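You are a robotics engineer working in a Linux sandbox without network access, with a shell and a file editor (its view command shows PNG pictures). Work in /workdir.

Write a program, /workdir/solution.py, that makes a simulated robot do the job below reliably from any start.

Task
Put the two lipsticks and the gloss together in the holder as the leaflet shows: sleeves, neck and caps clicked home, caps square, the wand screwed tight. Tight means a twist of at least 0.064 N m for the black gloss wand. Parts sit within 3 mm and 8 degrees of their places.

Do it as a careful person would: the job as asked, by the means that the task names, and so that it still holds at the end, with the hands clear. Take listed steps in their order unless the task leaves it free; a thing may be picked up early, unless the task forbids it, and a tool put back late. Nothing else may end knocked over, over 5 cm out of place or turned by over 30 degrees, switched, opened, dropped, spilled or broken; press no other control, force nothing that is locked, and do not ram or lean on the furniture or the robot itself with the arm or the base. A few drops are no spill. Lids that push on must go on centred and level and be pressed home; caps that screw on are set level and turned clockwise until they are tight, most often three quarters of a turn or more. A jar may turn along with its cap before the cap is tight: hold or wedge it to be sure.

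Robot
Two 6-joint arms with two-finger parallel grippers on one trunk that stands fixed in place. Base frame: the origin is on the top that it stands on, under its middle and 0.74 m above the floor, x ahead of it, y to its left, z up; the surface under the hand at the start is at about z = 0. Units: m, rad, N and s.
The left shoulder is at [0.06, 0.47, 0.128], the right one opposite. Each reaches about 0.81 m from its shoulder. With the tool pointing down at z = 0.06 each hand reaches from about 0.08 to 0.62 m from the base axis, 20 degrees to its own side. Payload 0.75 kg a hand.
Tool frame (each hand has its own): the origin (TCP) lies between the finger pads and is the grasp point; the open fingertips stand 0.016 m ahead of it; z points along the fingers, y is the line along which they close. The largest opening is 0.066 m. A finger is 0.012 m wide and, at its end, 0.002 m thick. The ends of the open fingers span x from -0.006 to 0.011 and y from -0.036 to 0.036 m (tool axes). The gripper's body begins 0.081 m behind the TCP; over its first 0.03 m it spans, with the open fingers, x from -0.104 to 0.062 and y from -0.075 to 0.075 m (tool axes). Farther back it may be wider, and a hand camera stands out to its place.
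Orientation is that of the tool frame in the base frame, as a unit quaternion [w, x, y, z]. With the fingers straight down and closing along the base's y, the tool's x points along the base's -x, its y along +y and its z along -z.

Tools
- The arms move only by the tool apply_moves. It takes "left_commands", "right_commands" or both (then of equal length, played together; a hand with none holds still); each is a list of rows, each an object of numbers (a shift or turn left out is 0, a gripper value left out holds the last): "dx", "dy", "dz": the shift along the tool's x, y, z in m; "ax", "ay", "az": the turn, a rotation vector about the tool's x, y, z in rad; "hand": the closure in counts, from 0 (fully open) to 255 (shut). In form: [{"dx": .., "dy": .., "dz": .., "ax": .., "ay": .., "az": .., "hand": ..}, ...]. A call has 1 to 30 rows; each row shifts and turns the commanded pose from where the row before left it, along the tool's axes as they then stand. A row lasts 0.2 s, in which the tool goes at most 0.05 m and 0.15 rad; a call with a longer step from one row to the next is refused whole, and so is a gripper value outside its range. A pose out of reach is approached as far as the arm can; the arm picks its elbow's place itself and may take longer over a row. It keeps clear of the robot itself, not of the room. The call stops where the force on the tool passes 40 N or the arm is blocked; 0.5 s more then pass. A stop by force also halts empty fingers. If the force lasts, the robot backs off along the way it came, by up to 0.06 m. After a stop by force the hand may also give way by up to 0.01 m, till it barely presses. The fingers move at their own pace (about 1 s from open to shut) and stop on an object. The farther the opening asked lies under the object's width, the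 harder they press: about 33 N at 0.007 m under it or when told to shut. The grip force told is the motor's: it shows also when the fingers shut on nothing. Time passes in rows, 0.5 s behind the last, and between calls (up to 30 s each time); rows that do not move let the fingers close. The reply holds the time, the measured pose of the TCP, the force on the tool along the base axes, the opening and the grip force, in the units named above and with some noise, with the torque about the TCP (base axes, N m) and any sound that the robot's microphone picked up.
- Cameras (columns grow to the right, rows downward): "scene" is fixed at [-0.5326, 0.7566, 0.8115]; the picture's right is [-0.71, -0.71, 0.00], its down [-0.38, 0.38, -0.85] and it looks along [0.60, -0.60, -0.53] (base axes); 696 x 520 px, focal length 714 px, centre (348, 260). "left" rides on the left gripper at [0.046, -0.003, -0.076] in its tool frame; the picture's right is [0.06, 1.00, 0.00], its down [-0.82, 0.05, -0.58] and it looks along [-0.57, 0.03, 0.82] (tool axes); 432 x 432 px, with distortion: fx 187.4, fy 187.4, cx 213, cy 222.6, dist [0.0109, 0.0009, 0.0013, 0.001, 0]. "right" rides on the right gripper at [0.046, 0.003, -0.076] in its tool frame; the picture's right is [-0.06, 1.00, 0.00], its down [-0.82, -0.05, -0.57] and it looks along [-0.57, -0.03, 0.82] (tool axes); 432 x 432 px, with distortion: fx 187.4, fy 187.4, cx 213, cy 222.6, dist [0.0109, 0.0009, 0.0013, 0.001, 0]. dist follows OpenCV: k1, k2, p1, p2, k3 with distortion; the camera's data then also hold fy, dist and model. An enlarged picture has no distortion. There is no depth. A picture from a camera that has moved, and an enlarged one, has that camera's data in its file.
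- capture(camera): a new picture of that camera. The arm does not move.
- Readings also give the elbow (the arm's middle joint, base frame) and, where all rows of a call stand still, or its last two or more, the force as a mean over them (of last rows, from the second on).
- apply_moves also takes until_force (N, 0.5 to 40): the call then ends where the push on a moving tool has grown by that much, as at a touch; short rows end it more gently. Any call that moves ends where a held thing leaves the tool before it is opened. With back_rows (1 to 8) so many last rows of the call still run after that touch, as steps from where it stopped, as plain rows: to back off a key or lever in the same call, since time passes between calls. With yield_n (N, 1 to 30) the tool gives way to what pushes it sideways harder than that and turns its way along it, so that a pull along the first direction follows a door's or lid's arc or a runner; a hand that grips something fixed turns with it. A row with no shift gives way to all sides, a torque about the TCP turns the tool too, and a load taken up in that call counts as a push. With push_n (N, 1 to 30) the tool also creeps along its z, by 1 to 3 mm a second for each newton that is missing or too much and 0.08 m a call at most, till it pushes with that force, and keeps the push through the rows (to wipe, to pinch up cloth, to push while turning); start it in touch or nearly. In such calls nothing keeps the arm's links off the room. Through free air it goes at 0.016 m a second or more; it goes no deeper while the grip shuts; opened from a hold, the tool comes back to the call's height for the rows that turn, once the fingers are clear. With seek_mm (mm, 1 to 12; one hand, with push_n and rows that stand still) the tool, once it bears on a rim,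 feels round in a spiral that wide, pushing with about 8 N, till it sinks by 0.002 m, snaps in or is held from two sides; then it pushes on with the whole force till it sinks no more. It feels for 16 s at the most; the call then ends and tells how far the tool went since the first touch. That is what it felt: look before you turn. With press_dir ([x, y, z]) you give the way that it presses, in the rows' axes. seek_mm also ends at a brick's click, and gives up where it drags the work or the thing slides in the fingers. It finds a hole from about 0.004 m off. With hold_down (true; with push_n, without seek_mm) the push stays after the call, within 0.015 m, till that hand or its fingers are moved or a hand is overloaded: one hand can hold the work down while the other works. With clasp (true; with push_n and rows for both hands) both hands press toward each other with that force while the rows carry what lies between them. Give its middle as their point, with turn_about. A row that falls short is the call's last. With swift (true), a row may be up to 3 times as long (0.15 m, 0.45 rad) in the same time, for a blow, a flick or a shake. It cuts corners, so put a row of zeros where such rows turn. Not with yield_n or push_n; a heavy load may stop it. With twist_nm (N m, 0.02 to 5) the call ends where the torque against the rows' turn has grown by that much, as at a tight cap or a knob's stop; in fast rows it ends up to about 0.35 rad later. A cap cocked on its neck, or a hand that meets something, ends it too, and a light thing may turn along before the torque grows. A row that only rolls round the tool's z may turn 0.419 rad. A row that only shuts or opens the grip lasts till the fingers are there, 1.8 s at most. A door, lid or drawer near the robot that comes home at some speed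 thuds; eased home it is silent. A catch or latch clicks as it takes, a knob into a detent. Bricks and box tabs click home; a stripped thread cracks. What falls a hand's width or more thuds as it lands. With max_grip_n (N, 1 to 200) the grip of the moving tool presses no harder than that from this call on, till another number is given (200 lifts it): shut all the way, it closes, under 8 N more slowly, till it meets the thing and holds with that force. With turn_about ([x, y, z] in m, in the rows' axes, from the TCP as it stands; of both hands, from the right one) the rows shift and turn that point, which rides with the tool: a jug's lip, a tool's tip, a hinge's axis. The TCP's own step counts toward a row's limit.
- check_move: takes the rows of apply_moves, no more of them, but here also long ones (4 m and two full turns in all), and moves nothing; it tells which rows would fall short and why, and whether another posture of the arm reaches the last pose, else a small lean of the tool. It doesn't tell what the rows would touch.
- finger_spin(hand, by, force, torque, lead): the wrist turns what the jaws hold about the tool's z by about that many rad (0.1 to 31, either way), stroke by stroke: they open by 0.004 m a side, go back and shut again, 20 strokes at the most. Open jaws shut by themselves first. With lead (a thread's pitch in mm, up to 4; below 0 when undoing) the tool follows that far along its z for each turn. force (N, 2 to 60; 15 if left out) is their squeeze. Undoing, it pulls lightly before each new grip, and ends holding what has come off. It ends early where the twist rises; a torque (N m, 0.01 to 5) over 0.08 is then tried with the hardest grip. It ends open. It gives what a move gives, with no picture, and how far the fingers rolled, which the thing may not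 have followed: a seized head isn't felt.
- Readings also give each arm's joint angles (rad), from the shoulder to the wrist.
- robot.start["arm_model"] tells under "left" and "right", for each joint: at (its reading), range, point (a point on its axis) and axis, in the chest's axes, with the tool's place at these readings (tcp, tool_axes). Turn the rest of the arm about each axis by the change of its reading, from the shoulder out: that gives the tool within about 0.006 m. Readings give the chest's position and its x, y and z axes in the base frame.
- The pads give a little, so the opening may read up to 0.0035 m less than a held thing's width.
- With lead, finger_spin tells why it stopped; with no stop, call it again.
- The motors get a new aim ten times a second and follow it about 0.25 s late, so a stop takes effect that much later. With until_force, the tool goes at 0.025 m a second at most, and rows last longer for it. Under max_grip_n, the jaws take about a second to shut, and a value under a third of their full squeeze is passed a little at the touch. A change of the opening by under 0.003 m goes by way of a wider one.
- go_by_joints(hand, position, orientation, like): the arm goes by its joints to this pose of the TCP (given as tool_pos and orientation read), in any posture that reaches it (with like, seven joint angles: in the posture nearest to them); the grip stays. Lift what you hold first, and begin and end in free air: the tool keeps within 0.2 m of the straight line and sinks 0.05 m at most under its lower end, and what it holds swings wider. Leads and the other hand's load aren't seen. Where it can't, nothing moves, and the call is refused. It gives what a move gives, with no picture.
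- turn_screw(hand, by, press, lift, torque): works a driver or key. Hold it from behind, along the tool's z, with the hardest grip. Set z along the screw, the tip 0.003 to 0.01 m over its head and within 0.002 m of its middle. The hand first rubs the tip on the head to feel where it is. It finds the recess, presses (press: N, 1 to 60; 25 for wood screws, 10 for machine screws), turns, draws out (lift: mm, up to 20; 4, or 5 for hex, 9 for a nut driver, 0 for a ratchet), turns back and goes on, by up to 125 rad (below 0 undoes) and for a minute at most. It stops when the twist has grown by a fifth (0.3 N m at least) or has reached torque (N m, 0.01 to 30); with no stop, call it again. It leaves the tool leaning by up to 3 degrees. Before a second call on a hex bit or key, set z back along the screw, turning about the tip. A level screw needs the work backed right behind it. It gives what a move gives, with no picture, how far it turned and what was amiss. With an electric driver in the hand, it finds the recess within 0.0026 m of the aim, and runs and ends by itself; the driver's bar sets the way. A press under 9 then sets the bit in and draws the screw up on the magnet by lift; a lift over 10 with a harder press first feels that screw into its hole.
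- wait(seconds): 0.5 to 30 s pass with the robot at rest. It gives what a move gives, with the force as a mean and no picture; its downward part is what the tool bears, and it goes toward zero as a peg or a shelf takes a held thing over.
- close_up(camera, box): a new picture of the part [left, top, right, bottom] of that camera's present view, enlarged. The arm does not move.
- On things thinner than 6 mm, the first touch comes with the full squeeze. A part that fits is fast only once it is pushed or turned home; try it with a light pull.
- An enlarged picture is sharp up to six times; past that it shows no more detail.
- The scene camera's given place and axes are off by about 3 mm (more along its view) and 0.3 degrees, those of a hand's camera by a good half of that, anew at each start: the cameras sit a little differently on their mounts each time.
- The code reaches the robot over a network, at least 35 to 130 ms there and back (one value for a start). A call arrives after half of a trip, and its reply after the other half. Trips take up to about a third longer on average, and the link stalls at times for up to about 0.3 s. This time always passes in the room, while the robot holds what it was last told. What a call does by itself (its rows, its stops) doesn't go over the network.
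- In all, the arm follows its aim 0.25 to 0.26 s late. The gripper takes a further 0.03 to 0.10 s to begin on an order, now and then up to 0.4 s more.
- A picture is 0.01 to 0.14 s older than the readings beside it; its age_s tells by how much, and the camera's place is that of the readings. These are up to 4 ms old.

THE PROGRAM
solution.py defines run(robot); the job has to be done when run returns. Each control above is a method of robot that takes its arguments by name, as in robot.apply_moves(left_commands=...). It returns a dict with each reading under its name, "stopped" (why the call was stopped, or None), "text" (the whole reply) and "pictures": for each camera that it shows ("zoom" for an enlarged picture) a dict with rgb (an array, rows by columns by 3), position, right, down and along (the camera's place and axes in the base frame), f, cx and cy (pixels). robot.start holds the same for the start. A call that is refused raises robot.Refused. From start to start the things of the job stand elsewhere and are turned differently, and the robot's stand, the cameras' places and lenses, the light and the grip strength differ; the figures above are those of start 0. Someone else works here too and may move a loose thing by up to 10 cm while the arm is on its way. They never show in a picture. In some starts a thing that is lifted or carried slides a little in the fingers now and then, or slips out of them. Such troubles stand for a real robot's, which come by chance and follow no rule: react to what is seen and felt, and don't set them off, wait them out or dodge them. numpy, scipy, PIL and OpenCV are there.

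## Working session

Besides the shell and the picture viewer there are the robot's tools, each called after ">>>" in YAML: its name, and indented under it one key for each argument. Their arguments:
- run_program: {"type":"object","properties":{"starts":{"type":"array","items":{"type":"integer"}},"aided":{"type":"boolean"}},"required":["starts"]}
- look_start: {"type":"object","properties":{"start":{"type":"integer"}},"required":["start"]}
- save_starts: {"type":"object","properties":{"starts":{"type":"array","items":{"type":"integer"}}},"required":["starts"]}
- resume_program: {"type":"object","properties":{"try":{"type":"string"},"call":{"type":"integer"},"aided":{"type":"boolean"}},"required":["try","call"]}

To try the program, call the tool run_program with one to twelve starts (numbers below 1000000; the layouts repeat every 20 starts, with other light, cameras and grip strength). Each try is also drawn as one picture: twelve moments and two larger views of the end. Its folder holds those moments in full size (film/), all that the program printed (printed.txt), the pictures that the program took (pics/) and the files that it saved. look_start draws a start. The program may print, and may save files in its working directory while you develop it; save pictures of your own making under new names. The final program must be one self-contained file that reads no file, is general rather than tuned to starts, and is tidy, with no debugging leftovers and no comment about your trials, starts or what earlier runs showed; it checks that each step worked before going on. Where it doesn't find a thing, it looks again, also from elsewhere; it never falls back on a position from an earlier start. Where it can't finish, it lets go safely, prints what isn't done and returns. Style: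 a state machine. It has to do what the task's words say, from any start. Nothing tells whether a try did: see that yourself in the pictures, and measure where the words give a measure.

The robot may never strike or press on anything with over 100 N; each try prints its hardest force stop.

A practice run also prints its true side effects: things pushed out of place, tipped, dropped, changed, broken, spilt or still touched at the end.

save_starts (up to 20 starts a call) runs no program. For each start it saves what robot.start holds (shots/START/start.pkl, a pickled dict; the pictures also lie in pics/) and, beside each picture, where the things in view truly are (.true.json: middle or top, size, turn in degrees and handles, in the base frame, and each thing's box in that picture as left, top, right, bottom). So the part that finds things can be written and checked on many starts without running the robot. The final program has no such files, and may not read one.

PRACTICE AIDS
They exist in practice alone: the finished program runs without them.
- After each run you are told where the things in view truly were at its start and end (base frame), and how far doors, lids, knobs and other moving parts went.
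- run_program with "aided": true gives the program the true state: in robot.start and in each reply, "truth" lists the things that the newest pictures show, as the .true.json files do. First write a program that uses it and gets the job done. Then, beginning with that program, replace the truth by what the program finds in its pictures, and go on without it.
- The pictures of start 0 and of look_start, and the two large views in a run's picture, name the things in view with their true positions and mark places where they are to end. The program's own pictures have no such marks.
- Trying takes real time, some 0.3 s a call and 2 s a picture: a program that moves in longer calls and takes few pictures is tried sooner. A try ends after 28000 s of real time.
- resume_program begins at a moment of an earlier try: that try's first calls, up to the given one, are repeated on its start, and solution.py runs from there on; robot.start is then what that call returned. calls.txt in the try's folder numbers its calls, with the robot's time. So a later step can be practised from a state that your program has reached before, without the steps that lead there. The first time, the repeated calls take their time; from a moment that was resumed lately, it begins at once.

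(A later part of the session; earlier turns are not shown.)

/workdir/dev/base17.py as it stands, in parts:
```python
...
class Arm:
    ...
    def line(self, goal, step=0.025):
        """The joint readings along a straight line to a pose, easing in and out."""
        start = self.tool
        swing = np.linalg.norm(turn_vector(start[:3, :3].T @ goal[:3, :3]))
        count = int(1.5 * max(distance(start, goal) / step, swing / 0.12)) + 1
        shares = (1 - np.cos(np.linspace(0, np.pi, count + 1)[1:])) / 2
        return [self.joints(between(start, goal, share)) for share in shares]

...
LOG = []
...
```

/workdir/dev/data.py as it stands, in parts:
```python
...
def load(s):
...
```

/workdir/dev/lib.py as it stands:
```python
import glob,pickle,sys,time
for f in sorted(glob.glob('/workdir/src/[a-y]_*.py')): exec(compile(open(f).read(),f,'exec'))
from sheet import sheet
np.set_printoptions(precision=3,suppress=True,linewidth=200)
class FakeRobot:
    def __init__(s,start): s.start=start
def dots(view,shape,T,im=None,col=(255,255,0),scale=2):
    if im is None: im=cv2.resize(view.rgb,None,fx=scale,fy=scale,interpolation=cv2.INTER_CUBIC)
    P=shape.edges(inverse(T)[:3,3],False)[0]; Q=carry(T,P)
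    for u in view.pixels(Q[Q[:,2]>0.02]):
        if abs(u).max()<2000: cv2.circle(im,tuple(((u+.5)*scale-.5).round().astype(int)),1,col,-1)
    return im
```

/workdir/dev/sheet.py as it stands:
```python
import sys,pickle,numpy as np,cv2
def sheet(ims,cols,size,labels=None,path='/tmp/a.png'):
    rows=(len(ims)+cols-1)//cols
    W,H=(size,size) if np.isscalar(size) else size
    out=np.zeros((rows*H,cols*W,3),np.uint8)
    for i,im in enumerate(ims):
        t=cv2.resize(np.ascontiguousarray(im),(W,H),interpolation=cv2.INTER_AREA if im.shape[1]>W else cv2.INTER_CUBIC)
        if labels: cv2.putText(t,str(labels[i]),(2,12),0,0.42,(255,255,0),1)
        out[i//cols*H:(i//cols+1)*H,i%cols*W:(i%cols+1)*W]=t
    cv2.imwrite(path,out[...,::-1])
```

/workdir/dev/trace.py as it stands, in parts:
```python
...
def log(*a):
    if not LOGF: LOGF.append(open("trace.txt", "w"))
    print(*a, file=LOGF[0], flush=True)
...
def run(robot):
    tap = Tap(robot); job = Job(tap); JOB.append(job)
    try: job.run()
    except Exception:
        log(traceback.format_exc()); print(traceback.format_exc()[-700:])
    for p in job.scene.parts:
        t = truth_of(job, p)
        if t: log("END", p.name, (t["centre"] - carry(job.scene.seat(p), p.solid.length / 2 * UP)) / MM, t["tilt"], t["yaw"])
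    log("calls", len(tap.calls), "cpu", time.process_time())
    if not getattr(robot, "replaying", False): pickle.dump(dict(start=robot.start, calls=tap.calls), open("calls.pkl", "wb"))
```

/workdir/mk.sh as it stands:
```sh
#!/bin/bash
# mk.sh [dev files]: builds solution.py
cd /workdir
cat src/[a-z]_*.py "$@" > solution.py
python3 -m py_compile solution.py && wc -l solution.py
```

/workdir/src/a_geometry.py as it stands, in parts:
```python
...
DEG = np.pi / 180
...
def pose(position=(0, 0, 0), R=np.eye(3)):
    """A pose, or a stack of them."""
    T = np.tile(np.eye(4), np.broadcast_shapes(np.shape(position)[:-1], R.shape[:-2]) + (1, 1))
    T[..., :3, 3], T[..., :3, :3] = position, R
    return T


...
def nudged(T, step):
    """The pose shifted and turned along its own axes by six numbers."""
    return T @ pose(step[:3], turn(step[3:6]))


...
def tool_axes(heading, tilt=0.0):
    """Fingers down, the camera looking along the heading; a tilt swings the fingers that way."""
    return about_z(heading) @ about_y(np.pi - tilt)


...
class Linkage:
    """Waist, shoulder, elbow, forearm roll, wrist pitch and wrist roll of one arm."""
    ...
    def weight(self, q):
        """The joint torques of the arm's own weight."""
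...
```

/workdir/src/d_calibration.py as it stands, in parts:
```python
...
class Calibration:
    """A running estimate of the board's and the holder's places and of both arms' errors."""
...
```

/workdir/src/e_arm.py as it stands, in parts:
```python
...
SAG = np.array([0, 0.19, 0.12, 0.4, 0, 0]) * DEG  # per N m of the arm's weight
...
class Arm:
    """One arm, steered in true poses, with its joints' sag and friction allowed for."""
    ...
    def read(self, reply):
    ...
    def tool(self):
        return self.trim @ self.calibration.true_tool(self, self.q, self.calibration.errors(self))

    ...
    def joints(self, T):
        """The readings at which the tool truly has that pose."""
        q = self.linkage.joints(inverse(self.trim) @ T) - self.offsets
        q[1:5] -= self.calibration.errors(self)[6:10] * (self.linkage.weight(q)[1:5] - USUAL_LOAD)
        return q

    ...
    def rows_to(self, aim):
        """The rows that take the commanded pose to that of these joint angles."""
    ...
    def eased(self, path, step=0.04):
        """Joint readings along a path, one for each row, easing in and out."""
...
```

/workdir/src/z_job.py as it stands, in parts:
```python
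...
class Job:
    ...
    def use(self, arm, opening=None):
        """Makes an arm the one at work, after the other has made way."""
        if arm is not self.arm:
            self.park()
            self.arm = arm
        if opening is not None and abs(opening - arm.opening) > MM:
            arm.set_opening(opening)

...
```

```bash
cd /workdir && cut -c1-190 runs/024_start200/trace.txt | grep -v "^        \(settle\|move\|travel\| \)" | sed 's/  */ /g' | grep -v "^ \[" | awk '/^\[/{printf "\n%s", $0; next} /refind|held|spin|#/{printf " ::%s", substr($0,1,120)}' | sed 's/shift \[[^]]*\] \[[^]]*\]//; s/agree.*//' | cut -c1-170 | head -230
```

```text
[0 t0] orient garnet case
[0 t0] survey garnet case
[42 t58] choose garnet case
[42 t58] approach garnet case :: refind True score 0.59  tilt 0 | true tilt 0 err [-0. 0.8 -0. ] yaw err 0 true -
[46 t94] grasp garnet case
[51 t99] withdraw garnet case
[54 t102] choose garnet case
[54 t102] approach garnet case :: refind True score 0.60  tilt 0 | true tilt 0 err [-0.1 0.5 0. ] yaw err 0 true -
[57 t105] grasp garnet case
[62 t110] withdraw garnet case
[65 t113] survey garnet case
[108 t164] choose garnet case
[108 t164] approach garnet case :: refind True score 0.60  tilt 0 | true tilt 0 err [-0. 0.6 0. ] yaw err 0 true -33
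[112 t200] grasp garnet case
[117 t205] withdraw garnet case
[120 t208] choose garnet case
[120 t208] approach garnet case :: refind True score 0.61  tilt 0 | true tilt 0 err [-0.1 0.6 -0. ] yaw err 0 true -33
[123 t211] grasp garnet case
[128 t217] withdraw garnet case
[131 t219] survey garnet case
[174 t270] choose garnet case
[174 t270] approach garnet case :: refind True score 0.61  tilt 0 | true tilt 0 err [-0.1 0.6 0. ] yaw err 0 true -
[178 t306] grasp garnet case
[188 t316] bring garnet case :: held [290. 45.7 64.2] tilt 2 | true tilt 1 err [1.2 0.2 1.2] yaw err 0 true 0.0
[191 t320] insert garnet case
[206 t334] check garnet case :: refind True score 0.55  tilt 0 | true tilt 0 err [ 0.1 0.2 -0.7] yaw err -0 true 
[208 t334] advance garnet case
[208 t334] choose petal case
[208 t334] approach petal case :: refind True score 0.58  tilt 0 | true tilt 0 err [ 1.1 -0.2 0. ] yaw err -0 true 
[212 t343] grasp petal case
[220 t351] bring petal case :: held [288. -11.5 59.9] tilt 1 | true tilt 1 err [0.4 0.9 0.9] yaw err -0 true 0.0
[223 t357] insert petal case
[234 t367] bring petal case :: held [288.9 -9.2 57.7] tilt 0 | true tilt 1 err [1.3 0.1 1.7] yaw err 0 true 0.0
[237 t369] insert petal case
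[253 t384] check petal case :: refind True score 0.52  tilt 0 | true tilt 0 err [ 0.2 0.1 -0.8] yaw err 2 true 
[255 t384] advance petal case
[255 t384] choose gloss tube
[255 t384] approach gloss tube :: refind True score 0.67  tilt 0 | true tilt 0 err [-0.3 0.1 0. ] yaw err 0 true
[260 t394] grasp gloss tube
[270 t405] bring gloss tube :: held [287.6 -68.6 79.2] tilt 0 | true tilt 0 err [ 1.1 0.7 -1.8] yaw err 1 true -1.0
[273 t409] insert gloss tube
[282 t417] bring gloss tube :: held [288.4 -68.8 80.4] tilt 0 | true tilt 1 err [ 0.8 0.4 -1.6] yaw err -0 true 0.0
[285 t419] insert gloss tube
[303 t435] check gloss tube :: refind True score 0.56  tilt 0 | true tilt 0 err [ 0.1 0.1 -1.5] yaw err -2 tru
[305 t435] advance gloss tube
[305 t435] choose gold sleeve
[305 t435] approach gold sleeve :: refind True score 0.49  tilt 0 | true tilt 0 err [ 0.2 -0.1 -0. ] 
[310 t444] grasp gold sleeve
[314 t448] withdraw gold sleeve
[317 t451] choose gold sleeve
[317 t451] approach gold sleeve :: refind True score 0.47  tilt 0 | true tilt 0 err [ 0.1 -0.1 -0. ] 
[320 t453] grasp gold sleeve
[327 t461] bring gold sleeve :: held [289.8 50. 82.7] tilt 0 | true tilt 1 err [0.2 0.1 0.7]
[330 t464] insert gold sleeve :: #346 apply_moves stopped: None heard: snap
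[349 t482] check gold sleeve :: refind True score 0.46  tilt 0 | true tilt 0 err [-0.1 -0.2 1.7] 
[351 t482] advance gold sleeve
[351 t482] choose silver sleeve
[351 t482] approach silver sleeve :: refind True score 0.41  tilt 0 | true tilt 0 err [ 0.7 1.1 -0. ] 
[355 t486] grasp silver sleeve
[365 t496] bring silver sleeve :: held [289. -9.6 83.6] tilt 1 | true tilt 0 err [0.4 0.4 2.6] <<<
[368 t500] insert silver sleeve :: #379 apply_moves stopped: None heard: snap
[382 t512] check silver sleeve :: refind True score 0.41  tilt 0 | true tilt 0 err [ 0.1 -0.2 -1.8] 
[384 t512] advance silver sleeve
[384 t512] choose garnet bullet
[384 t512] approach garnet bullet :: refind True score 0.68  tilt 90 | true tilt 90 err [ 1.4 -0.7 -0.2] 
[389 t524] grasp garnet bullet
[394 t529] withdraw garnet bullet
[397 t532] choose garnet bullet
[397 t532] approach garnet bullet :: refind True score 0.67  tilt 90 | true tilt 90 err [-0.1 -0.9 -0.1] 
[400 t536] grasp garnet bullet
[405 t541] withdraw garnet bullet
[408 t544] survey garnet bullet
[451 t592] choose garnet bullet
[451 t592] approach garnet bullet :: refind True score 0.67  tilt 90 | true tilt 90 err [-0. -0.8 -0.3] 
[456 t632] grasp garnet bullet
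[466 t643] bring garnet bullet :: held [109.7 -95.3 29.9] tilt 89 | true tilt 89 err [ 1.3 -2.3 -1.1] <<<
[469 t648] set_down garnet bullet :: refind True score 0.61  tilt 90 | true tilt 90 err [ 1.2 -4.1 -0.2] <<< 
[484 t660] choose garnet bullet
[484 t660] approach garnet bullet :: refind True score 0.66  tilt 90 | true tilt 90 err [ 1.1 -1.8 -0.2] 
[488 t666] grasp garnet bullet
[497 t675] bring garnet bullet :: held [ 100.5 -252.4 27.1] tilt 93 | true tilt 90 err [ 2.2 -0.5 -0.9]
[500 t679] set_down garnet bullet :: refind True score 0.64  tilt 90 | true tilt 90 err [ 0.7 -2.7 -0.3] <<< 
[513 t690] choose garnet bullet
[513 t690] approach garnet bullet :: refind True score 0.70  tilt 90 | true tilt 90 err [ 1.1 0.2 -0.5] 
[517 t696] grasp garnet bullet
[524 t704] bring garnet bullet :: held [387.5 127.1 49.8] tilt 1 | true tilt 1 err [ 1. 5.2 -1.2] <<<
[527 t709] bring garnet bullet :: held [393.7 175.3 42. ] tilt 8 | true tilt 1 err [ 6.2 9.2 -4. ] <<<
[530 t714] bring garnet bullet :: held [109.3 -98.3 36. ] tilt 0 | true tilt 8 err [-9. -5.5 -4. ] <<<
[534 t723] set_down garnet bullet :: refind True score 0.48  tilt 0 | true tilt 0 err [-5.2 -3.4 0. ] <<< 
[547 t734] choose garnet bullet
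[547 t734] approach garnet bullet :: refind False score 0.33  tilt 0 | true tilt 0 err [ 1.5 1.3 -0. ] 
[554 t753] survey garnet bullet
[599 t810] choose garnet bullet
[599 t810] approach garnet bullet :: refind True score 0.37  tilt 0 | true tilt 0 err [ 1.2 1.7 -0. ] 
[604 t850] grasp garnet bullet
[609 t857] withdraw garnet bullet
[612 t859] choose garnet bullet
[612 t859] approach garnet bullet :: refind True score 0.43  tilt 0 | true tilt 0 err [ 0.2 0.8 -0. ] 
[615 t865] grasp garnet bullet
[620 t870] withdraw garnet bullet
[623 t873] survey garnet bullet
[666 t925] choose garnet bullet
[666 t925] approach garnet bullet :: refind True score 0.38  tilt 0 | true tilt 0 err [ 1.2 1.6 -0. ] 
[671 t967] grasp garnet bullet
[681 t978] bring garnet bullet :: held [291.1 44.6 93.4] tilt 27 | true tilt 0 err [ 1.6 -1.5 -10.6] <<<
[684 t982] bring garnet bullet :: held [293.1 41.9 103.1] tilt 14 | true tilt 27 err [ 7.6 -13.1 -8.9] <<<
[687 t986] bring garnet bullet :: held [288.1 51.7 100.1] tilt 1 | true tilt 12 err [ 6.6 -10.3 -12.9] <<<
[690 t989] insert garnet bullet
[700 t998] bring garnet bullet :: held [287.8 48.8 106.8] tilt 0 | true tilt 13 err [ 6.3 -10.2 -12.2] <<<
[703 t999] insert garnet bullet :: #717 apply_moves stopped: stopped in row 5 (left hand): it sank and bears again, or is held from two sides; the command
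[720 t1018] check garnet bullet :: refind False score 0.07  tilt 0 | true tilt 91 err [ 13.1 -31. 26.1] <<< 
[722 t1018] survey garnet bullet
[765 t1069] choose garnet bullet
[765 t1069] approach garnet bullet :: refind True score 0.63  tilt 90 | true tilt 91 err [ 3. -0.4 -0.2] <<< 
[769 t1106] grasp garnet bullet
[776 t1114] bring garnet bullet :: held [407.8 338.1 40.7] tilt 2 | true tilt 0 err [ 1.9 -1.8 3.7] <<<
[780 t1127] set_down garnet bullet :: refind True score 0.54  tilt 0 | true tilt 0 err [-0.4 -2.1 0. ] 
[793 t1138] choose garnet bullet
[793 t1138] approach garnet bullet :: refind True score 0.52  tilt 0 | true tilt 0 err [ 0.9 -0.4 0. ] 
[798 t1148] grasp garnet bullet
[805 t1156] bring garnet bullet :: held [291.3 51.1 104.3] tilt 0 | true tilt 1 err [ 0.7 -0.9 -0.7]
[808 t1160] insert garnet bullet
[829 t1178] check garnet bullet :: refind True score 0.42  tilt 0 | true tilt 0 err [ 0.9 -0.2 -1.1] 
[831 t1178] advance garnet bullet
[831 t1178] choose petal bullet
[831 t1178] approach petal bullet :: refind True score 0.58  tilt 0 | true tilt 0 err [-0. -1.3 -0. ] 
[836 t1190] grasp petal bullet
[841 t1195] withdraw petal bullet
[844 t1198] choose petal bullet
[844 t1198] approach petal bullet :: refind True score 0.57  tilt 0 | true tilt 0 err [ 0.1 1.1 -0. ] 
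[849 t1209] grasp petal bullet
[853 t1214] withdraw petal bullet
[856 t1217] survey petal bullet
[900 t1268] choose petal bullet
[900 t1268] approach petal bullet :: refind True score 0.55  tilt 0 | true tilt 0 err [-0.2 -1.5 0. ] 
[905 t1309] grasp petal bullet
[913 t1318] bring petal bullet :: held [287.6 -7.9 105.6] tilt 1 | true tilt 1 err [-1. -0.9 1.6]
[916 t1321] insert petal bullet
[934 t1337] check petal bullet :: refind True score 0.38  tilt 0 | true tilt 0 err [0. 0. 0.4] 
[936 t1337] advance petal bullet
[936 t1337] choose garnet cap
[936 t1337] approach garnet cap :: refind True score 0.61  tilt 0 | true tilt 0 err [-0.4 -0. -0.5] yaw err -1 true
[941 t1348] grasp garnet cap
[951 t1358] bring garnet cap :: held [289.8 49.1 128.5] tilt 1 | true tilt 1 err [ 0.2 -1. -0.5] yaw err -1 true 1.0
[954 t1362] insert garnet cap
[966 t1372] bring garnet cap :: held [288.8 49.3 128.7] tilt 0 | true tilt 2 err [ 0.2 -0.8 -0.3] yaw err -1 true 1.0
[969 t1373] insert garnet cap :: #977 apply_moves stopped: stopped in row 5 (left hand): it sank and bears again, or is held from two sides; the command
[980 t1388] check garnet cap :: refind True score 0.60  tilt 0 | true tilt 0 err [ 0.1 -0.1 0.5] yaw err -1 true 1
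[982 t1388] advance garnet cap
[982 t1388] choose petal cap
[982 t1388] approach petal cap :: refind True score 0.68  tilt 0 | true tilt 0 err [ 0.6 0.6 -0.5] yaw err -0 true
[986 t1394] grasp petal cap
[996 t1404] bring petal cap :: held [288.5 -10.1 132.3] tilt 1 | true tilt 1 err [-0.1 -1.2 1.3] yaw err 0 true 0.0
[999 t1410] insert petal cap :: #1023 apply_moves stopped: None heard: snap
[1026 t1433] check petal cap :: refind True score 0.68  tilt 0 | true tilt 0 err [-0.2 0.1 -0.6] yaw err 1 true 
[1028 t1433] advance petal cap
[1028 t1433] choose wiper neck
[1028 t1433] inspect wiper neck :: refind True score 0.54  tilt 180 | true tilt 0 err [ 0.1 -2.4 -0.1] 
[1032 t1443] choose wiper neck
[1032 t1443] approach wiper neck :: refind True score 0.54  tilt 0 | true tilt 0 err [ 0.3 -1.1 0. ] 
[1036 t1448] grasp wiper neck
[1044 t1456] bring wiper neck :: held [288.1 -65.7 103.7] tilt 0 | true tilt 0 err [ 1.5 2.2 -6.3] <<<
[1047 t1458] bring wiper neck :: held [289.1 -67. 109.4] tilt 0 | true tilt 0 err [ 1.5 1.8 -6.6] <<<
[1050 t1460] insert wiper neck :: #1067 apply_moves stopped: None heard: snap
[1070 t1477] check wiper neck :: refind True score 0.31  tilt 0 | true tilt 0 err [ 0.1 -0.2 -1.8] 
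[1072 t1477] advance wiper neck
[1072 t1477] choose gloss wand
[1072 t1477] approach gloss wand :: refind True score 0.55  tilt 0 | true tilt 0 err [-0.4 0.2 -0.4] 
[1076 t1481] grasp gloss wand
[1086 t1493] bring gloss wand :: held [290.9 -68.1 157.5] tilt 0 | true tilt 0 err [ 0.3 0.7 -0.5]
[1089 t1496] insert gloss wand
[1098 t1504] bring gloss wand :: held [288.6 -66.7 156.1] tilt 0 | true tilt 0 err [-0. 1.2 -0.9]
[1101 t1505] insert gloss wand
[1130 t1530] check gloss wand :: refind True score 0.58  tilt 0 | true tilt 0 err [-0.1 -0. -1.5] 
[1132 t1530] screw gloss wand :: refind True score 0.51  tilt 0 | true tilt 0 err [-0.6 -0.2 -0.9] 
[1156 t1624] withdraw gloss wand
[1159 t1628] choose gloss wand
[1159 t1628] approach gloss wand :: refind True score 0.57  tilt 0 | true tilt 0 err [ 0.2 -0.1 -1.8] 
[1163 t1632] grasp gloss wand
[1168 t1638] withdraw gloss wand
[1171 t1641] survey gloss wand
[1214 t1689] choose gloss wand
[1214 t1689] approach gloss wand :: refind True score 0.57  tilt 0 | true tilt 0 err [ 0.1 -0.1 -1.7] 
[1219 t1716] grasp gloss wand
[1223 t1721] withdraw gloss wand
[1226 t1724] choose gloss wand
[1226 t1724] approach gloss wand :: refind True score 0.57  tilt 0 | true tilt 0 err [ 0.1 -0.1 -1.6] 
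[1229 t1725] grasp gloss wand
[1231 t1729] withdraw gloss wand
[1234 t1732] survey gloss wand
[1276 t1778] choose gloss wand
[1276 t1778] approach gloss wand :: refind True score 0.55  tilt 0 | true tilt 0 err [ 0.1 -0.1 -1.5] 
[1281 t1806] grasp gloss wand
[1288 t1814] insert gloss wand
[1303 t1827] check gloss wand :: refind True score 0.56  tilt 0 | true tilt 0 err [ 0.1 -0.1 -1.4] 
[1305 t1827] screw gloss wand :: refind True score 0.51  tilt 0 | true tilt 0 err [-0.4 -0. -1.3] 
[1341 t2002] withdraw gloss wand
[1344 t2005] choose gloss wand
[1344 t2005] approach gloss wand :: refind True score 0.56  tilt 0 | true tilt 0 err [ 0.1 0. -1.5] 
[1348 t2010] grasp gloss wand
[1353 t2016] withdraw gloss wand
[1356 t2019] survey gloss wand
[1398 t2065] choose gloss wand
[1398 t2065] approach gloss wand :: refind True score 0.55  tilt 0 | true tilt 0 err [ 0. -0. -1.3] 
[1403 t2090] grasp gloss wand
[1408 t2096] withdraw gloss wand
[1411 t2099] choose gloss wand
[1411 t2099] approach gloss wand :: refind True score 0.55  tilt 0 | true tilt 0 err [ 0.1 -0. -1.4] 
[1414 t2101] grasp gloss wand
[1423 t2110] insert gloss wand
[1434 t2119] check gloss wand :: refind True score 0.57  tilt 0 | true tilt 0 err [ 0.1 -0. -1.5] 
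[1436 t2119] screw gloss wand :: refind True score 0.51  tilt 0 | true tilt 0 err [-0.3 -0.1 -0.8] 
[1443 t2128] withdraw gloss wand
[1446 t2131] survey gloss wand
[1488 t2180] choose gloss wand
[1488 t2180] approach gloss wand :: refind True score 0.57  tilt 0 | true tilt 0 err [ 0.2 -0.1 -1.4] 
[1493 t2204] grasp gloss wand
[1500 t2211] insert gloss wand
[1510 t2220] check gloss wand :: refind True score 0.56  tilt 0 | true tilt 0 err [ 0. -0. -1.4] 
[1512 t2220] screw gloss wand :: refind True score 0.50  tilt 0 | true tilt 0 err [-0.4 -0. -0.8] 
[1518 t2228] withdraw gloss wand
[1521 t2231] choose gloss wand
[1521 t2231] approach gloss wand :: refind True score 0.55  tilt 0 | true tilt 0 err [ 0. 0. -1.4] 
[1525 t2236] grasp gloss wand
[1530 t2242] withdraw gloss wand
[1533 t2245] survey gloss wand
[1575 t2291] choose gloss wand
[1575 t2291] approach gloss wand :: refind True score 0.57  tilt 0 | true tilt 0 err [ 0. -0.1 -1.4] 
[1580 t2317] grasp gloss wand
```

```bash
cd /workdir && sed -i 's#\[a-y\]_#[a-z]_#' dev/lib.py && cat > dev/j1.py <<'E'
from lib import *
def joint_log(run):
    """per apply_moves call: arm, commanded joint path, q before, q after, caller info"""
    D=pickle.load(open(f'/workdir/runs/{run}/calls.pkl','rb')); st=D['start']; cal=Calibration()
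    arms={h:Arm(FakeRobot(st),h,cal) for h in('left','right')}
    cmd={h:a.linkage.tool(a.q) for h,a in arms.items()}
    out=[]
    for i,(name,kw,r) in enumerate(D['calls']):
        if isinstance(r,str) or 'left_tool_pos' not in r: continue
        for h,a in arms.items():
            q0=a.q.copy(); a.read(r)
            rows=kw.get(h+'_commands')
            if rows:
                path=[a.linkage.joints(cmd[h])]
                for row in rows:
                    cmd[h]=nudged(cmd[h],[row.get(k,0) for k in('dx','dy','dz','ax','ay','az')]); path.append(a.linkage.joints(cmd[h]))
                if not r['stopped'] and 'push_n' not in kw:
                    out.append(dict(i=i,arm=h,path=np.array(path),q0=q0,q=a.q.copy(),load=a.linkage.weight(a.q),F=np.array(r[h+'_ft_force']),M=np.array(r[h+'_ft_torque']),w=a.opening,hand='hand' in rows[0],link=a.linkage,jr=np.array(r[h+'_joint angles']),t=r['time_s']))
            if (r['stopped'] or name=='finger_spin') and (rows or kw.get('hand')==h): cmd[h]=a.linkage.tool(a.q); out.append(None)
    return out
if __name__=='__main__':
    L=joint_log(sys.argv[1])
    a,b=int(sys.argv[2]),int(sys.argv[3])
    for l in L:
        if l and a<=l['i']<=b: print(l['i'],l['arm'][0],'%2d'%(len(l['path'])-1),'dcmd',((l['path'][-1]-l['path'][0])/DEG).round(2),'dq',((l['q']-l['q0'])/DEG).round(2),'q-c',((l['q']-l['path'][-1])/DEG).round(2),'load',l['load'][1:3].round(1))
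E
cd dev && python3 j1.py 024_start202 42 130 | sed 's/  */ /g'
```

```text
Traceback (most recent call last):
  File "/workdir/dev/j1.py", line 22, in <module>
    L=joint_log(sys.argv[1])
  File "/workdir/dev/j1.py", line 4, in joint_log
    D=pickle.load(open(f'/workdir/runs/{run}/calls.pkl','rb')); st=D['start']; cal=Calibration()
                  ~~~~^^^^^^^^^^^^^^^^^^^^^^^^^^^^^^^^^^^^^^^
FileNotFoundError: [Errno 2] No such file or directory: '/workdir/runs/024_start202/calls.pkl'
```

```bash
cd /workdir && ls -la runs/024_start202 runs/024_start200 | head -40; cat runs/024_start202/printed.txt; tail -3 runs/024_start202/trace.txt; ls runs/024_start202/pics | wc -l;  ls runs/024_start202/pics | tail -4
```

```text
runs/024_start200:
total 1676
drwxr-xr-x  4 agent agent    4096 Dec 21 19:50 .
drwxr-xr-x 49 agent agent    4096 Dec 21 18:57 ..
-rw-r--r--  1 agent agent   41236 Jan  1  1970 calls.txt
drwxr-xr-x  2 agent agent    4096 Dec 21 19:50 film
-rw-r--r--  1 agent agent 1424996 Jan  1  1970 film.png
drwxr-xr-x  2 agent agent   40960 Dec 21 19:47 pics
-rw-r--r--  1 agent agent      22 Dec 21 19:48 printed.txt
-rw-r--r--  1 agent agent   98066 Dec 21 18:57 solution.py
-rw-r--r--  1 agent agent   81850 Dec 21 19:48 trace.txt

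runs/024_start202:
total 1600
drwxr-xr-x  4 agent agent    4096 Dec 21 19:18 .
drwxr-xr-x 49 agent agent    4096 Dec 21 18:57 ..
-rw-r--r--  1 agent agent   15812 Jan  1  1970 calls.txt
drwxr-xr-x  2 agent agent    4096 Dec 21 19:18 film
-rw-r--r--  1 agent agent 1446115 Jan  1  1970 film.png
drwxr-xr-x  2 agent agent   12288 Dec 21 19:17 pics
-rw-r--r--  1 agent agent      34 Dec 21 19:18 printed.txt
-rw-r--r--  1 agent agent   98066 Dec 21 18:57 solution.py
-rw-r--r--  1 agent agent   39173 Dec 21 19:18 trace.txt
Not done: wiper neck, gloss wand.
END wiper neck [119.6 407.8 -79. ] 105 108.0
END gloss wand [  89.3 -157.1  -22. ] 0 90.0
calls 686 cpu 155.814558196
326
706_zoom.json
706_zoom.png
707_zoom.json
707_zoom.png
```

```bash
cd /workdir && sed -i 's/if not getattr(robot, "replaying", False): pickle/if type(robot).__name__ != "Replay": pickle/' dev/trace.py && cat > dev/ex13.py <<'E'


import pickle
def run(robot):
    cal = Calibration(); arms = [Arm(robot, h, cal) for h in ("left", "right")]
    rng = np.random.default_rng(int(robot.start["left_tool_pos"][0] * 1e4)); LOG = []
    def send(plans, tag):
        rows = {a.name: sum((a.rows_to(q) for q in p), []) for a, p in zip(arms, plans)}
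        n = max(map(len, rows.values()))
        for h in rows: rows[h] = [{"dx": 0.0}] * (n - len(rows[h])) + rows[h]
        q0 = [a.q for a in arms]
        for k in range(0, n, 30):
            r = robot.apply_moves(left_commands=rows["left"][k:k + 30], right_commands=rows["right"][k:k + 30])
        for a, p, q in zip(arms, plans, q0):
            a.read(r); LOG.append(dict(arm=a.name, tag=tag, path=np.array(p), q0=q, q=a.q, t=r["time_s"], F=r[a.name + "_ft_force"], M=r[a.name + "_ft_torque"], stopped=r["stopped"], shoulder=a.linkage.shoulder))
    for x, y, z, hd, tilt in ((0.3, 0.14, 0.16, -60, 0), (0.4, 0.3, 0.14, -30, 10), (0.14, 0.14, 0.15, -70, 0), (0.2, 0.25, 0.15, 0, -20), (0.33, 0.12, 0.18, -50, 25), (0.3, 0.25, 0.15, -140, 40)):
        send([a.eased([a.aim, a.linkage.joints(pose((x, y * a.side, z), tool_axes(hd * a.side * DEG, tilt * DEG)))]) for a in arms], "travel")
        home = [a.aim.copy() for a in arms]
        for k in range(36):
            kind = k % 6
            if kind == 5:
                send([[a.aim] for a in arms], "still"); continue
            plans = []
            for a, h in zip(arms, home):
                if kind in (0, 3):
                    goal = h + rng.uniform(-1, 1, 6) * (1.0, 2.2, 1.6, 1.5, 1.5, 1.5) * DEG; a.way = np.sign(goal - a.aim)
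                else:
                    goal = a.aim + a.way * np.exp(rng.uniform(np.log(0.03), np.log(0.7), 6)) * DEG
                plans.append([a.aim, goal])
            n = (1, 1, 1, 3, 1)[kind]
            send([list(np.linspace(*p, n + 1)[1:]) for p in plans], f"step{n}")
    pickle.dump(LOG, open("joints.pkl", "wb"))
E
./mk.sh dev/ex13.py
```

```text
1934 solution.py
```

>>> run_program:
  starts: [200,202,205,213]
  aided: true

```text
start 200: the program ran to its end; ended at 204 s after 222 calls; force stops 0; side effects: none; picture: runs/025_start200/film.png
truly, at the start (base frame, m): garnet lipstick case middle [0.395, 0.019, 0.02], turned -33.0 degrees; garnet lipstick bullet middle [0.441, -0.069, 0.006], turned 90.0 degrees; petal lipstick case middle [0.112, 0.07, 0.012], turned 87.0 degrees; petal lipstick bullet middle [0.191, 0.038, 0.026], turned -68.0 degrees; coral gloss tube middle [0.396, -0.298, 0.033], turned -126.0 degrees; gold twist sleeve middle [0.268, 0.229, 0.032], turned 100.0 degrees; garnet lipstick cap middle [0.322, 0.275, 0.026], turned 13.0 degrees; silver twist sleeve middle [0.125, 0.006, 0.024], turned 162.0 degrees; petal lipstick cap middle [0.158, 0.239, 0.026], turned 1.0 degrees; white wiper neck middle [0.218, -0.058, 0.019], turned -131.0 degrees; black gloss wand middle [0.38, -0.225, 0.06], turned 90.0 degrees; steel lipstick holder middle [0.29, -0.01, 0.019], turned -90.0 degrees; green work board middle [0.3, -0.01, 0.035], turned -90.0 degrees; lip set leaflet middle [0.559, 0.019, 0.133], turned -90.0 degrees; white wash cloth middle [0.255, -0.442, 0.019]
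truly, at the end (base frame, m): garnet lipstick case middle [0.395, 0.019, 0.02], turned -33.0 degrees; garnet lipstick bullet middle [0.441, -0.069, 0.006], turned 90.0 degrees; petal lipstick case middle [0.112, 0.07, 0.012], turned 87.0 degrees; petal lipstick bullet middle [0.191, 0.038, 0.026], turned -68.0 degrees; coral gloss tube middle [0.396, -0.298, 0.033], turned -126.0 degrees; gold twist sleeve middle [0.268, 0.229, 0.032], turned 100.0 degrees; garnet lipstick cap middle [0.322, 0.275, 0.026], turned 13.0 degrees; silver twist sleeve middle [0.125, 0.006, 0.024], turned 162.0 degrees; petal lipstick cap middle [0.158, 0.239, 0.026], turned 1.0 degrees; white wiper neck middle [0.218, -0.058, 0.019], turned -131.0 degrees; black gloss wand middle [0.38, -0.225, 0.06], turned 90.0 degrees; white wash cloth middle [0.255, -0.442, 0.019]; green work board middle [0.3, -0.01, 0.035], turned -90.0 degrees; steel lipstick holder middle [0.29, -0.01, 0.019], turned -90.0 degrees; lip set leaflet middle [0.559, 0.019, 0.133], turned -90.0 degrees

start 202: the program ran to its end; ended at 205 s after 222 calls; force stops 0; side effects: none; picture: runs/025_start202/film.png
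truly, at the start (base frame, m): garnet lipstick case middle [0.372, 0.2, 0.02], turned 31.0 degrees; garnet lipstick bullet middle [0.37, -0.122, 0.026], turned 139.0 degrees; petal lipstick case middle [0.127, -0.021, 0.012], turned -28.0 degrees; petal lipstick bullet middle [0.153, 0.103, 0.018], turned -139.0 degrees; coral gloss tube middle [0.438, -0.183, 0.033], turned -152.0 degrees; gold twist sleeve middle [0.386, 0.028, 0.032], turned 132.0 degrees; garnet lipstick cap middle [0.353, 0.107, 0.034], turned 89.0 degrees; silver twist sleeve middle [0.161, 0.231, 0.024], turned -112.0 degrees; petal lipstick cap middle [0.32, 0.252, 0.034], turned 81.0 degrees; white wiper neck middle [0.173, -0.062, 0.011], turned -179.0 degrees; black gloss wand middle [0.38, -0.225, 0.06], turned 90.0 degrees; steel lipstick holder middle [0.29, -0.01, 0.019], turned -90.0 degrees; green work board middle [0.3, -0.01, 0.035], turned -90.0 degrees; lip set leaflet middle [0.565, -0.01, 0.133], turned -90.0 degrees; white wash cloth middle [0.255, -0.442, 0.019]
truly, at the end (base frame, m): garnet lipstick case middle [0.372, 0.2, 0.02], turned 31.0 degrees; garnet lipstick bullet middle [0.37, -0.122, 0.026], turned 139.0 degrees; petal lipstick case middle [0.127, -0.021, 0.012], turned -28.0 degrees; petal lipstick bullet middle [0.153, 0.103, 0.018], turned -139.0 degrees; coral gloss tube middle [0.438, -0.183, 0.033], turned -152.0 degrees; gold twist sleeve middle [0.386, 0.028, 0.032], turned 132.0 degrees; garnet lipstick cap middle [0.353, 0.107, 0.034], turned 89.0 degrees; silver twist sleeve middle [0.161, 0.231, 0.024], turned -112.0 degrees; petal lipstick cap middle [0.32, 0.252, 0.034], turned 81.0 degrees; white wiper neck middle [0.173, -0.062, 0.011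], turned -179.0 degrees; black gloss wand middle [0.38, -0.225, 0.06], turned 90.0 degrees; white wash cloth middle [0.255, -0.442, 0.019]; green work board middle [0.3, -0.01, 0.035], turned -90.0 degrees; steel lipstick holder middle [0.29, -0.01, 0.019], turned -90.0 degrees; lip set leaflet middle [0.565, -0.01, 0.133], turned -90.0 degrees

start 205: the program ran to its end; ended at 215 s after 222 calls; force stops 0; side effects: none; picture: runs/025_start205/film.png
truly, at the start (base frame, m): garnet lipstick case middle [0.16, 0.273, 0.012], turned 120.0 degrees; garnet lipstick bullet middle [0.345, -0.025, 0.026], turned -169.0 degrees; petal lipstick case middle [0.48, 0.248, 0.012], turned -12.0 degrees; petal lipstick bullet middle [0.27, -0.218, 0.026], turned -44.0 degrees; coral gloss tube middle [0.414, 0.102, 0.041], turned -47.0 degrees; gold twist sleeve middle [0.139, -0.034, 0.024], turned -171.0 degrees; garnet lipstick cap middle [0.261, 0.299, 0.011], turned 15.0 degrees; silver twist sleeve middle [0.188, 0.103, 0.032], turned -110.0 degrees; petal lipstick cap middle [0.21, 0.034, 0.034], turned -90.0 degrees; white wiper neck middle [0.441, -0.11, 0.011], turned -128.0 degrees; black gloss wand middle [0.38, -0.225, 0.06], turned 90.0 degrees; steel lipstick holder middle [0.29, -0.01, 0.019], turned -90.0 degrees; green work board middle [0.3, -0.01, 0.035], turned -90.0 degrees; lip set leaflet middle [0.565, -0.01, 0.133], turned -90.0 degrees
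truly, at the end (base frame, m): garnet lipstick case middle [0.16, 0.273, 0.012], turned 120.0 degrees; garnet lipstick bullet middle [0.345, -0.025, 0.026], turned -169.0 degrees; petal lipstick case middle [0.48, 0.248, 0.012], turned -12.0 degrees; petal lipstick bullet middle [0.27, -0.218, 0.026], turned -44.0 degrees; coral gloss tube middle [0.414, 0.102, 0.041], turned -47.0 degrees; gold twist sleeve middle [0.139, -0.034, 0.024], turned -171.0 degrees; garnet lipstick cap middle [0.261, 0.299, 0.011], turned 15.0 degrees; silver twist sleeve middle [0.188, 0.103, 0.032], turned -110.0 degrees; petal lipstick cap middle [0.21, 0.034, 0.034], turned -90.0 degrees; white wiper neck middle [0.441, -0.11, 0.011], turned -128.0 degrees; black gloss wand middle [0.38, -0.225, 0.06], turned 90.0 degrees; white wash cloth middle [0.255, -0.442, 0.019]; green work board middle [0.3, -0.01, 0.035], turned -90.0 degrees; steel lipstick holder middle [0.29, -0.01, 0.019], turned -90.0 degrees; lip set leaflet middle [0.565, -0.01, 0.133], turned -90.0 degrees

start 213: the program ran to its end; ended at 204 s after 222 calls; force stops 0; side effects: none; picture: runs/025_start213/film.png
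truly, at the start (base frame, m): garnet lipstick case middle [0.207, -0.025, 0.02], turned -39.0 degrees; garnet lipstick bullet middle [0.138, -0.038, 0.018], turned -73.0 degrees; petal lipstick case middle [0.436, 0.011, 0.012], turned -66.0 degrees; petal lipstick bullet middle [0.223, 0.075, 0.026], turned -167.0 degrees; coral gloss tube middle [0.276, -0.199, 0.041], turned -79.0 degrees; gold twist sleeve middle [0.161, -0.084, 0.024], turned -179.0 degrees; garnet lipstick cap middle [0.247, 0.329, 0.026], turned -146.0 degrees; silver twist sleeve middle [0.378, -0.036, 0.032], turned -55.0 degrees; petal lipstick cap middle [0.15, 0.141, 0.026], turned 120.0 degrees; white wiper neck middle [0.183, 0.085, 0.019], turned -53.0 degrees; black gloss wand middle [0.38, -0.225, 0.06], turned 90.0 degrees; steel lipstick holder middle [0.29, -0.01, 0.019], turned -90.0 degrees; green work board middle [0.3, -0.01, 0.035], turned -90.0 degrees; lip set leaflet middle [0.565, -0.01, 0.133], turned -90.0 degrees; white wash cloth middle [0.255, -0.442, 0.019]
truly, at the end (base frame, m): garnet lipstick case middle [0.207, -0.025, 0.02], turned -39.0 degrees; garnet lipstick bullet middle [0.138, -0.038, 0.018], turned -73.0 degrees; petal lipstick case middle [0.436, 0.011, 0.012], turned -66.0 degrees; petal lipstick bullet middle [0.223, 0.075, 0.026], turned -167.0 degrees; coral gloss tube middle [0.276, -0.199, 0.041], turned -79.0 degrees; gold twist sleeve middle [0.161, -0.084, 0.024], turned -179.0 degrees; garnet lipstick cap middle [0.247, 0.329, 0.026], turned -146.0 degrees; silver twist sleeve middle [0.378, -0.036, 0.032], turned -55.0 degrees; petal lipstick cap middle [0.15, 0.141, 0.026], turned 120.0 degrees; white wiper neck middle [0.183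, 0.085, 0.019], turned -53.0 degrees; black gloss wand middle [0.38, -0.225, 0.06], turned 90.0 degrees; white wash cloth middle [0.255, -0.442, 0.019]; green work board middle [0.3, -0.01, 0.035], turned -90.0 degrees; steel lipstick holder middle [0.29, -0.01, 0.019], turned -90.0 degrees; lip set leaflet middle [0.565, -0.01, 0.133], turned -90.0 degrees
```

```bash
cd /workdir/dev && cat > j2.py <<'E'
from lib import *
import matplotlib; matplotlib.use('Agg'); import matplotlib.pyplot as plt
runs=['025_start200','025_start202','025_start205','025_start213']
fig,ax=plt.subplots(6,4,figsize=(18,15))
for c,(run,h) in enumerate([(runs[0],'left'),(runs[0],'right'),(runs[1],'left'),(runs[2],'right')]):
    L=[l for l in pickle.load(open(f'/workdir/runs/{run}/joints.pkl','rb')) if l['arm']==h]
    link=Linkage(L[0]['shoulder'])
    for j in range(6):
        dq=np.array([l['q'][j]-l['q0'][j] for l in L])/DEG; e=np.array([l['q'][j]-l['path'][-1][j]-SAG[j]*link.weight(l['q'])[j] for l in L])/DEG
        post=np.cumsum([l['tag']=='travel' for l in L])
        x=np.sign(dq)*np.sqrt(np.minimum(abs(dq),6))
        ax[j,c].scatter(x,e,c=post,s=[40 if l['tag']=='travel' else 10 for l in L],cmap='tab10'); ax[j,c].set_title(f'{run} {h} j{j}'); ax[j,c].grid()
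plt.tight_layout(); plt.savefig('/tmp/j.png',dpi=80)
E
python3 j2.py
```

```text
Traceback (most recent call last):
  File "/workdir/dev/j2.py", line 2, in <module>
    import matplotlib; matplotlib.use('Agg'); import matplotlib.pyplot as plt
    ^^^^^^^^^^^^^^^^^
ModuleNotFoundError: No module named 'matplotlib'
```

```bash
cd /workdir/dev && cat > plot.py <<'E'
import numpy as np, cv2
COL=[(200,0,0),(0,150,0),(0,0,220),(200,130,0),(150,0,170),(0,150,170),(90,90,90),(0,0,0)]
def scatter(x,y,c=None,big=None,title='',size=(400,220)):
    W,H=size; im=np.full((H,W,3),255,np.uint8); x=np.array(x);y=np.array(y)
    x0,x1,y0,y1=x.min(),x.max()+1e-9,y.min(),y.max()+1e-9
    X=lambda v:int(35+(v-x0)/(x1-x0)*(W-45)); Y=lambda v:int(H-15-(v-y0)/(y1-y0)*(H-35))
    for v in np.linspace(y0,y1,5): cv2.line(im,(35,Y(v)),(W,Y(v)),(225,225,225)); cv2.putText(im,'%.2f'%v,(0,Y(v)+3),0,0.35,(0,0,0))
    for v in np.linspace(x0,x1,5): cv2.putText(im,'%.2f'%v,(X(v)-15,H-2),0,0.35,(0,0,0))
    for k in range(len(x)): cv2.circle(im,(X(x[k]),Y(y[k])),5 if big is not None and big[k] else 2,COL[(c[k] if c is not None else 0)%8],1 if big is not None and big[k] else -1)
    cv2.putText(im,title,(40,12),0,0.42,(0,0,0)); return im
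def grid(ims,cols,path): cv2.imwrite(path,np.vstack([np.hstack(ims[k:k+cols]) for k in range(0,len(ims),cols)])[...,::-1])
E
cat > j2.py <<'E'
from lib import *
from plot import *
runs=['025_start200','025_start202','025_start205','025_start213']
ims=[]
for j in range(6):
  for c,(run,h) in enumerate([(runs[0],'left'),(runs[0],'right'),(runs[1],'left'),(runs[2],'right')]):
    L=[l for l in pickle.load(open(f'/workdir/runs/{run}/joints.pkl','rb')) if l['arm']==h]
    link=Linkage(L[0]['shoulder'])
    dq=np.array([l['q'][j]-l['q0'][j] for l in L])/DEG; e=np.array([l['q'][j]-l['path'][-1][j]-SAG[j]*link.weight(l['q'])[j] for l in L])/DEG
    post=np.cumsum([l['tag']=='travel' for l in L])
    x=np.sign(dq)*np.sqrt(np.minimum(abs(dq),6))
    ims.append(scatter(x,e,post,[l['tag']=='travel' for l in L],f'{run} {h} j{j}'))
grid(ims,4,'/tmp/j.png')
E
python3 j2.py
```

```text
(no output)
```

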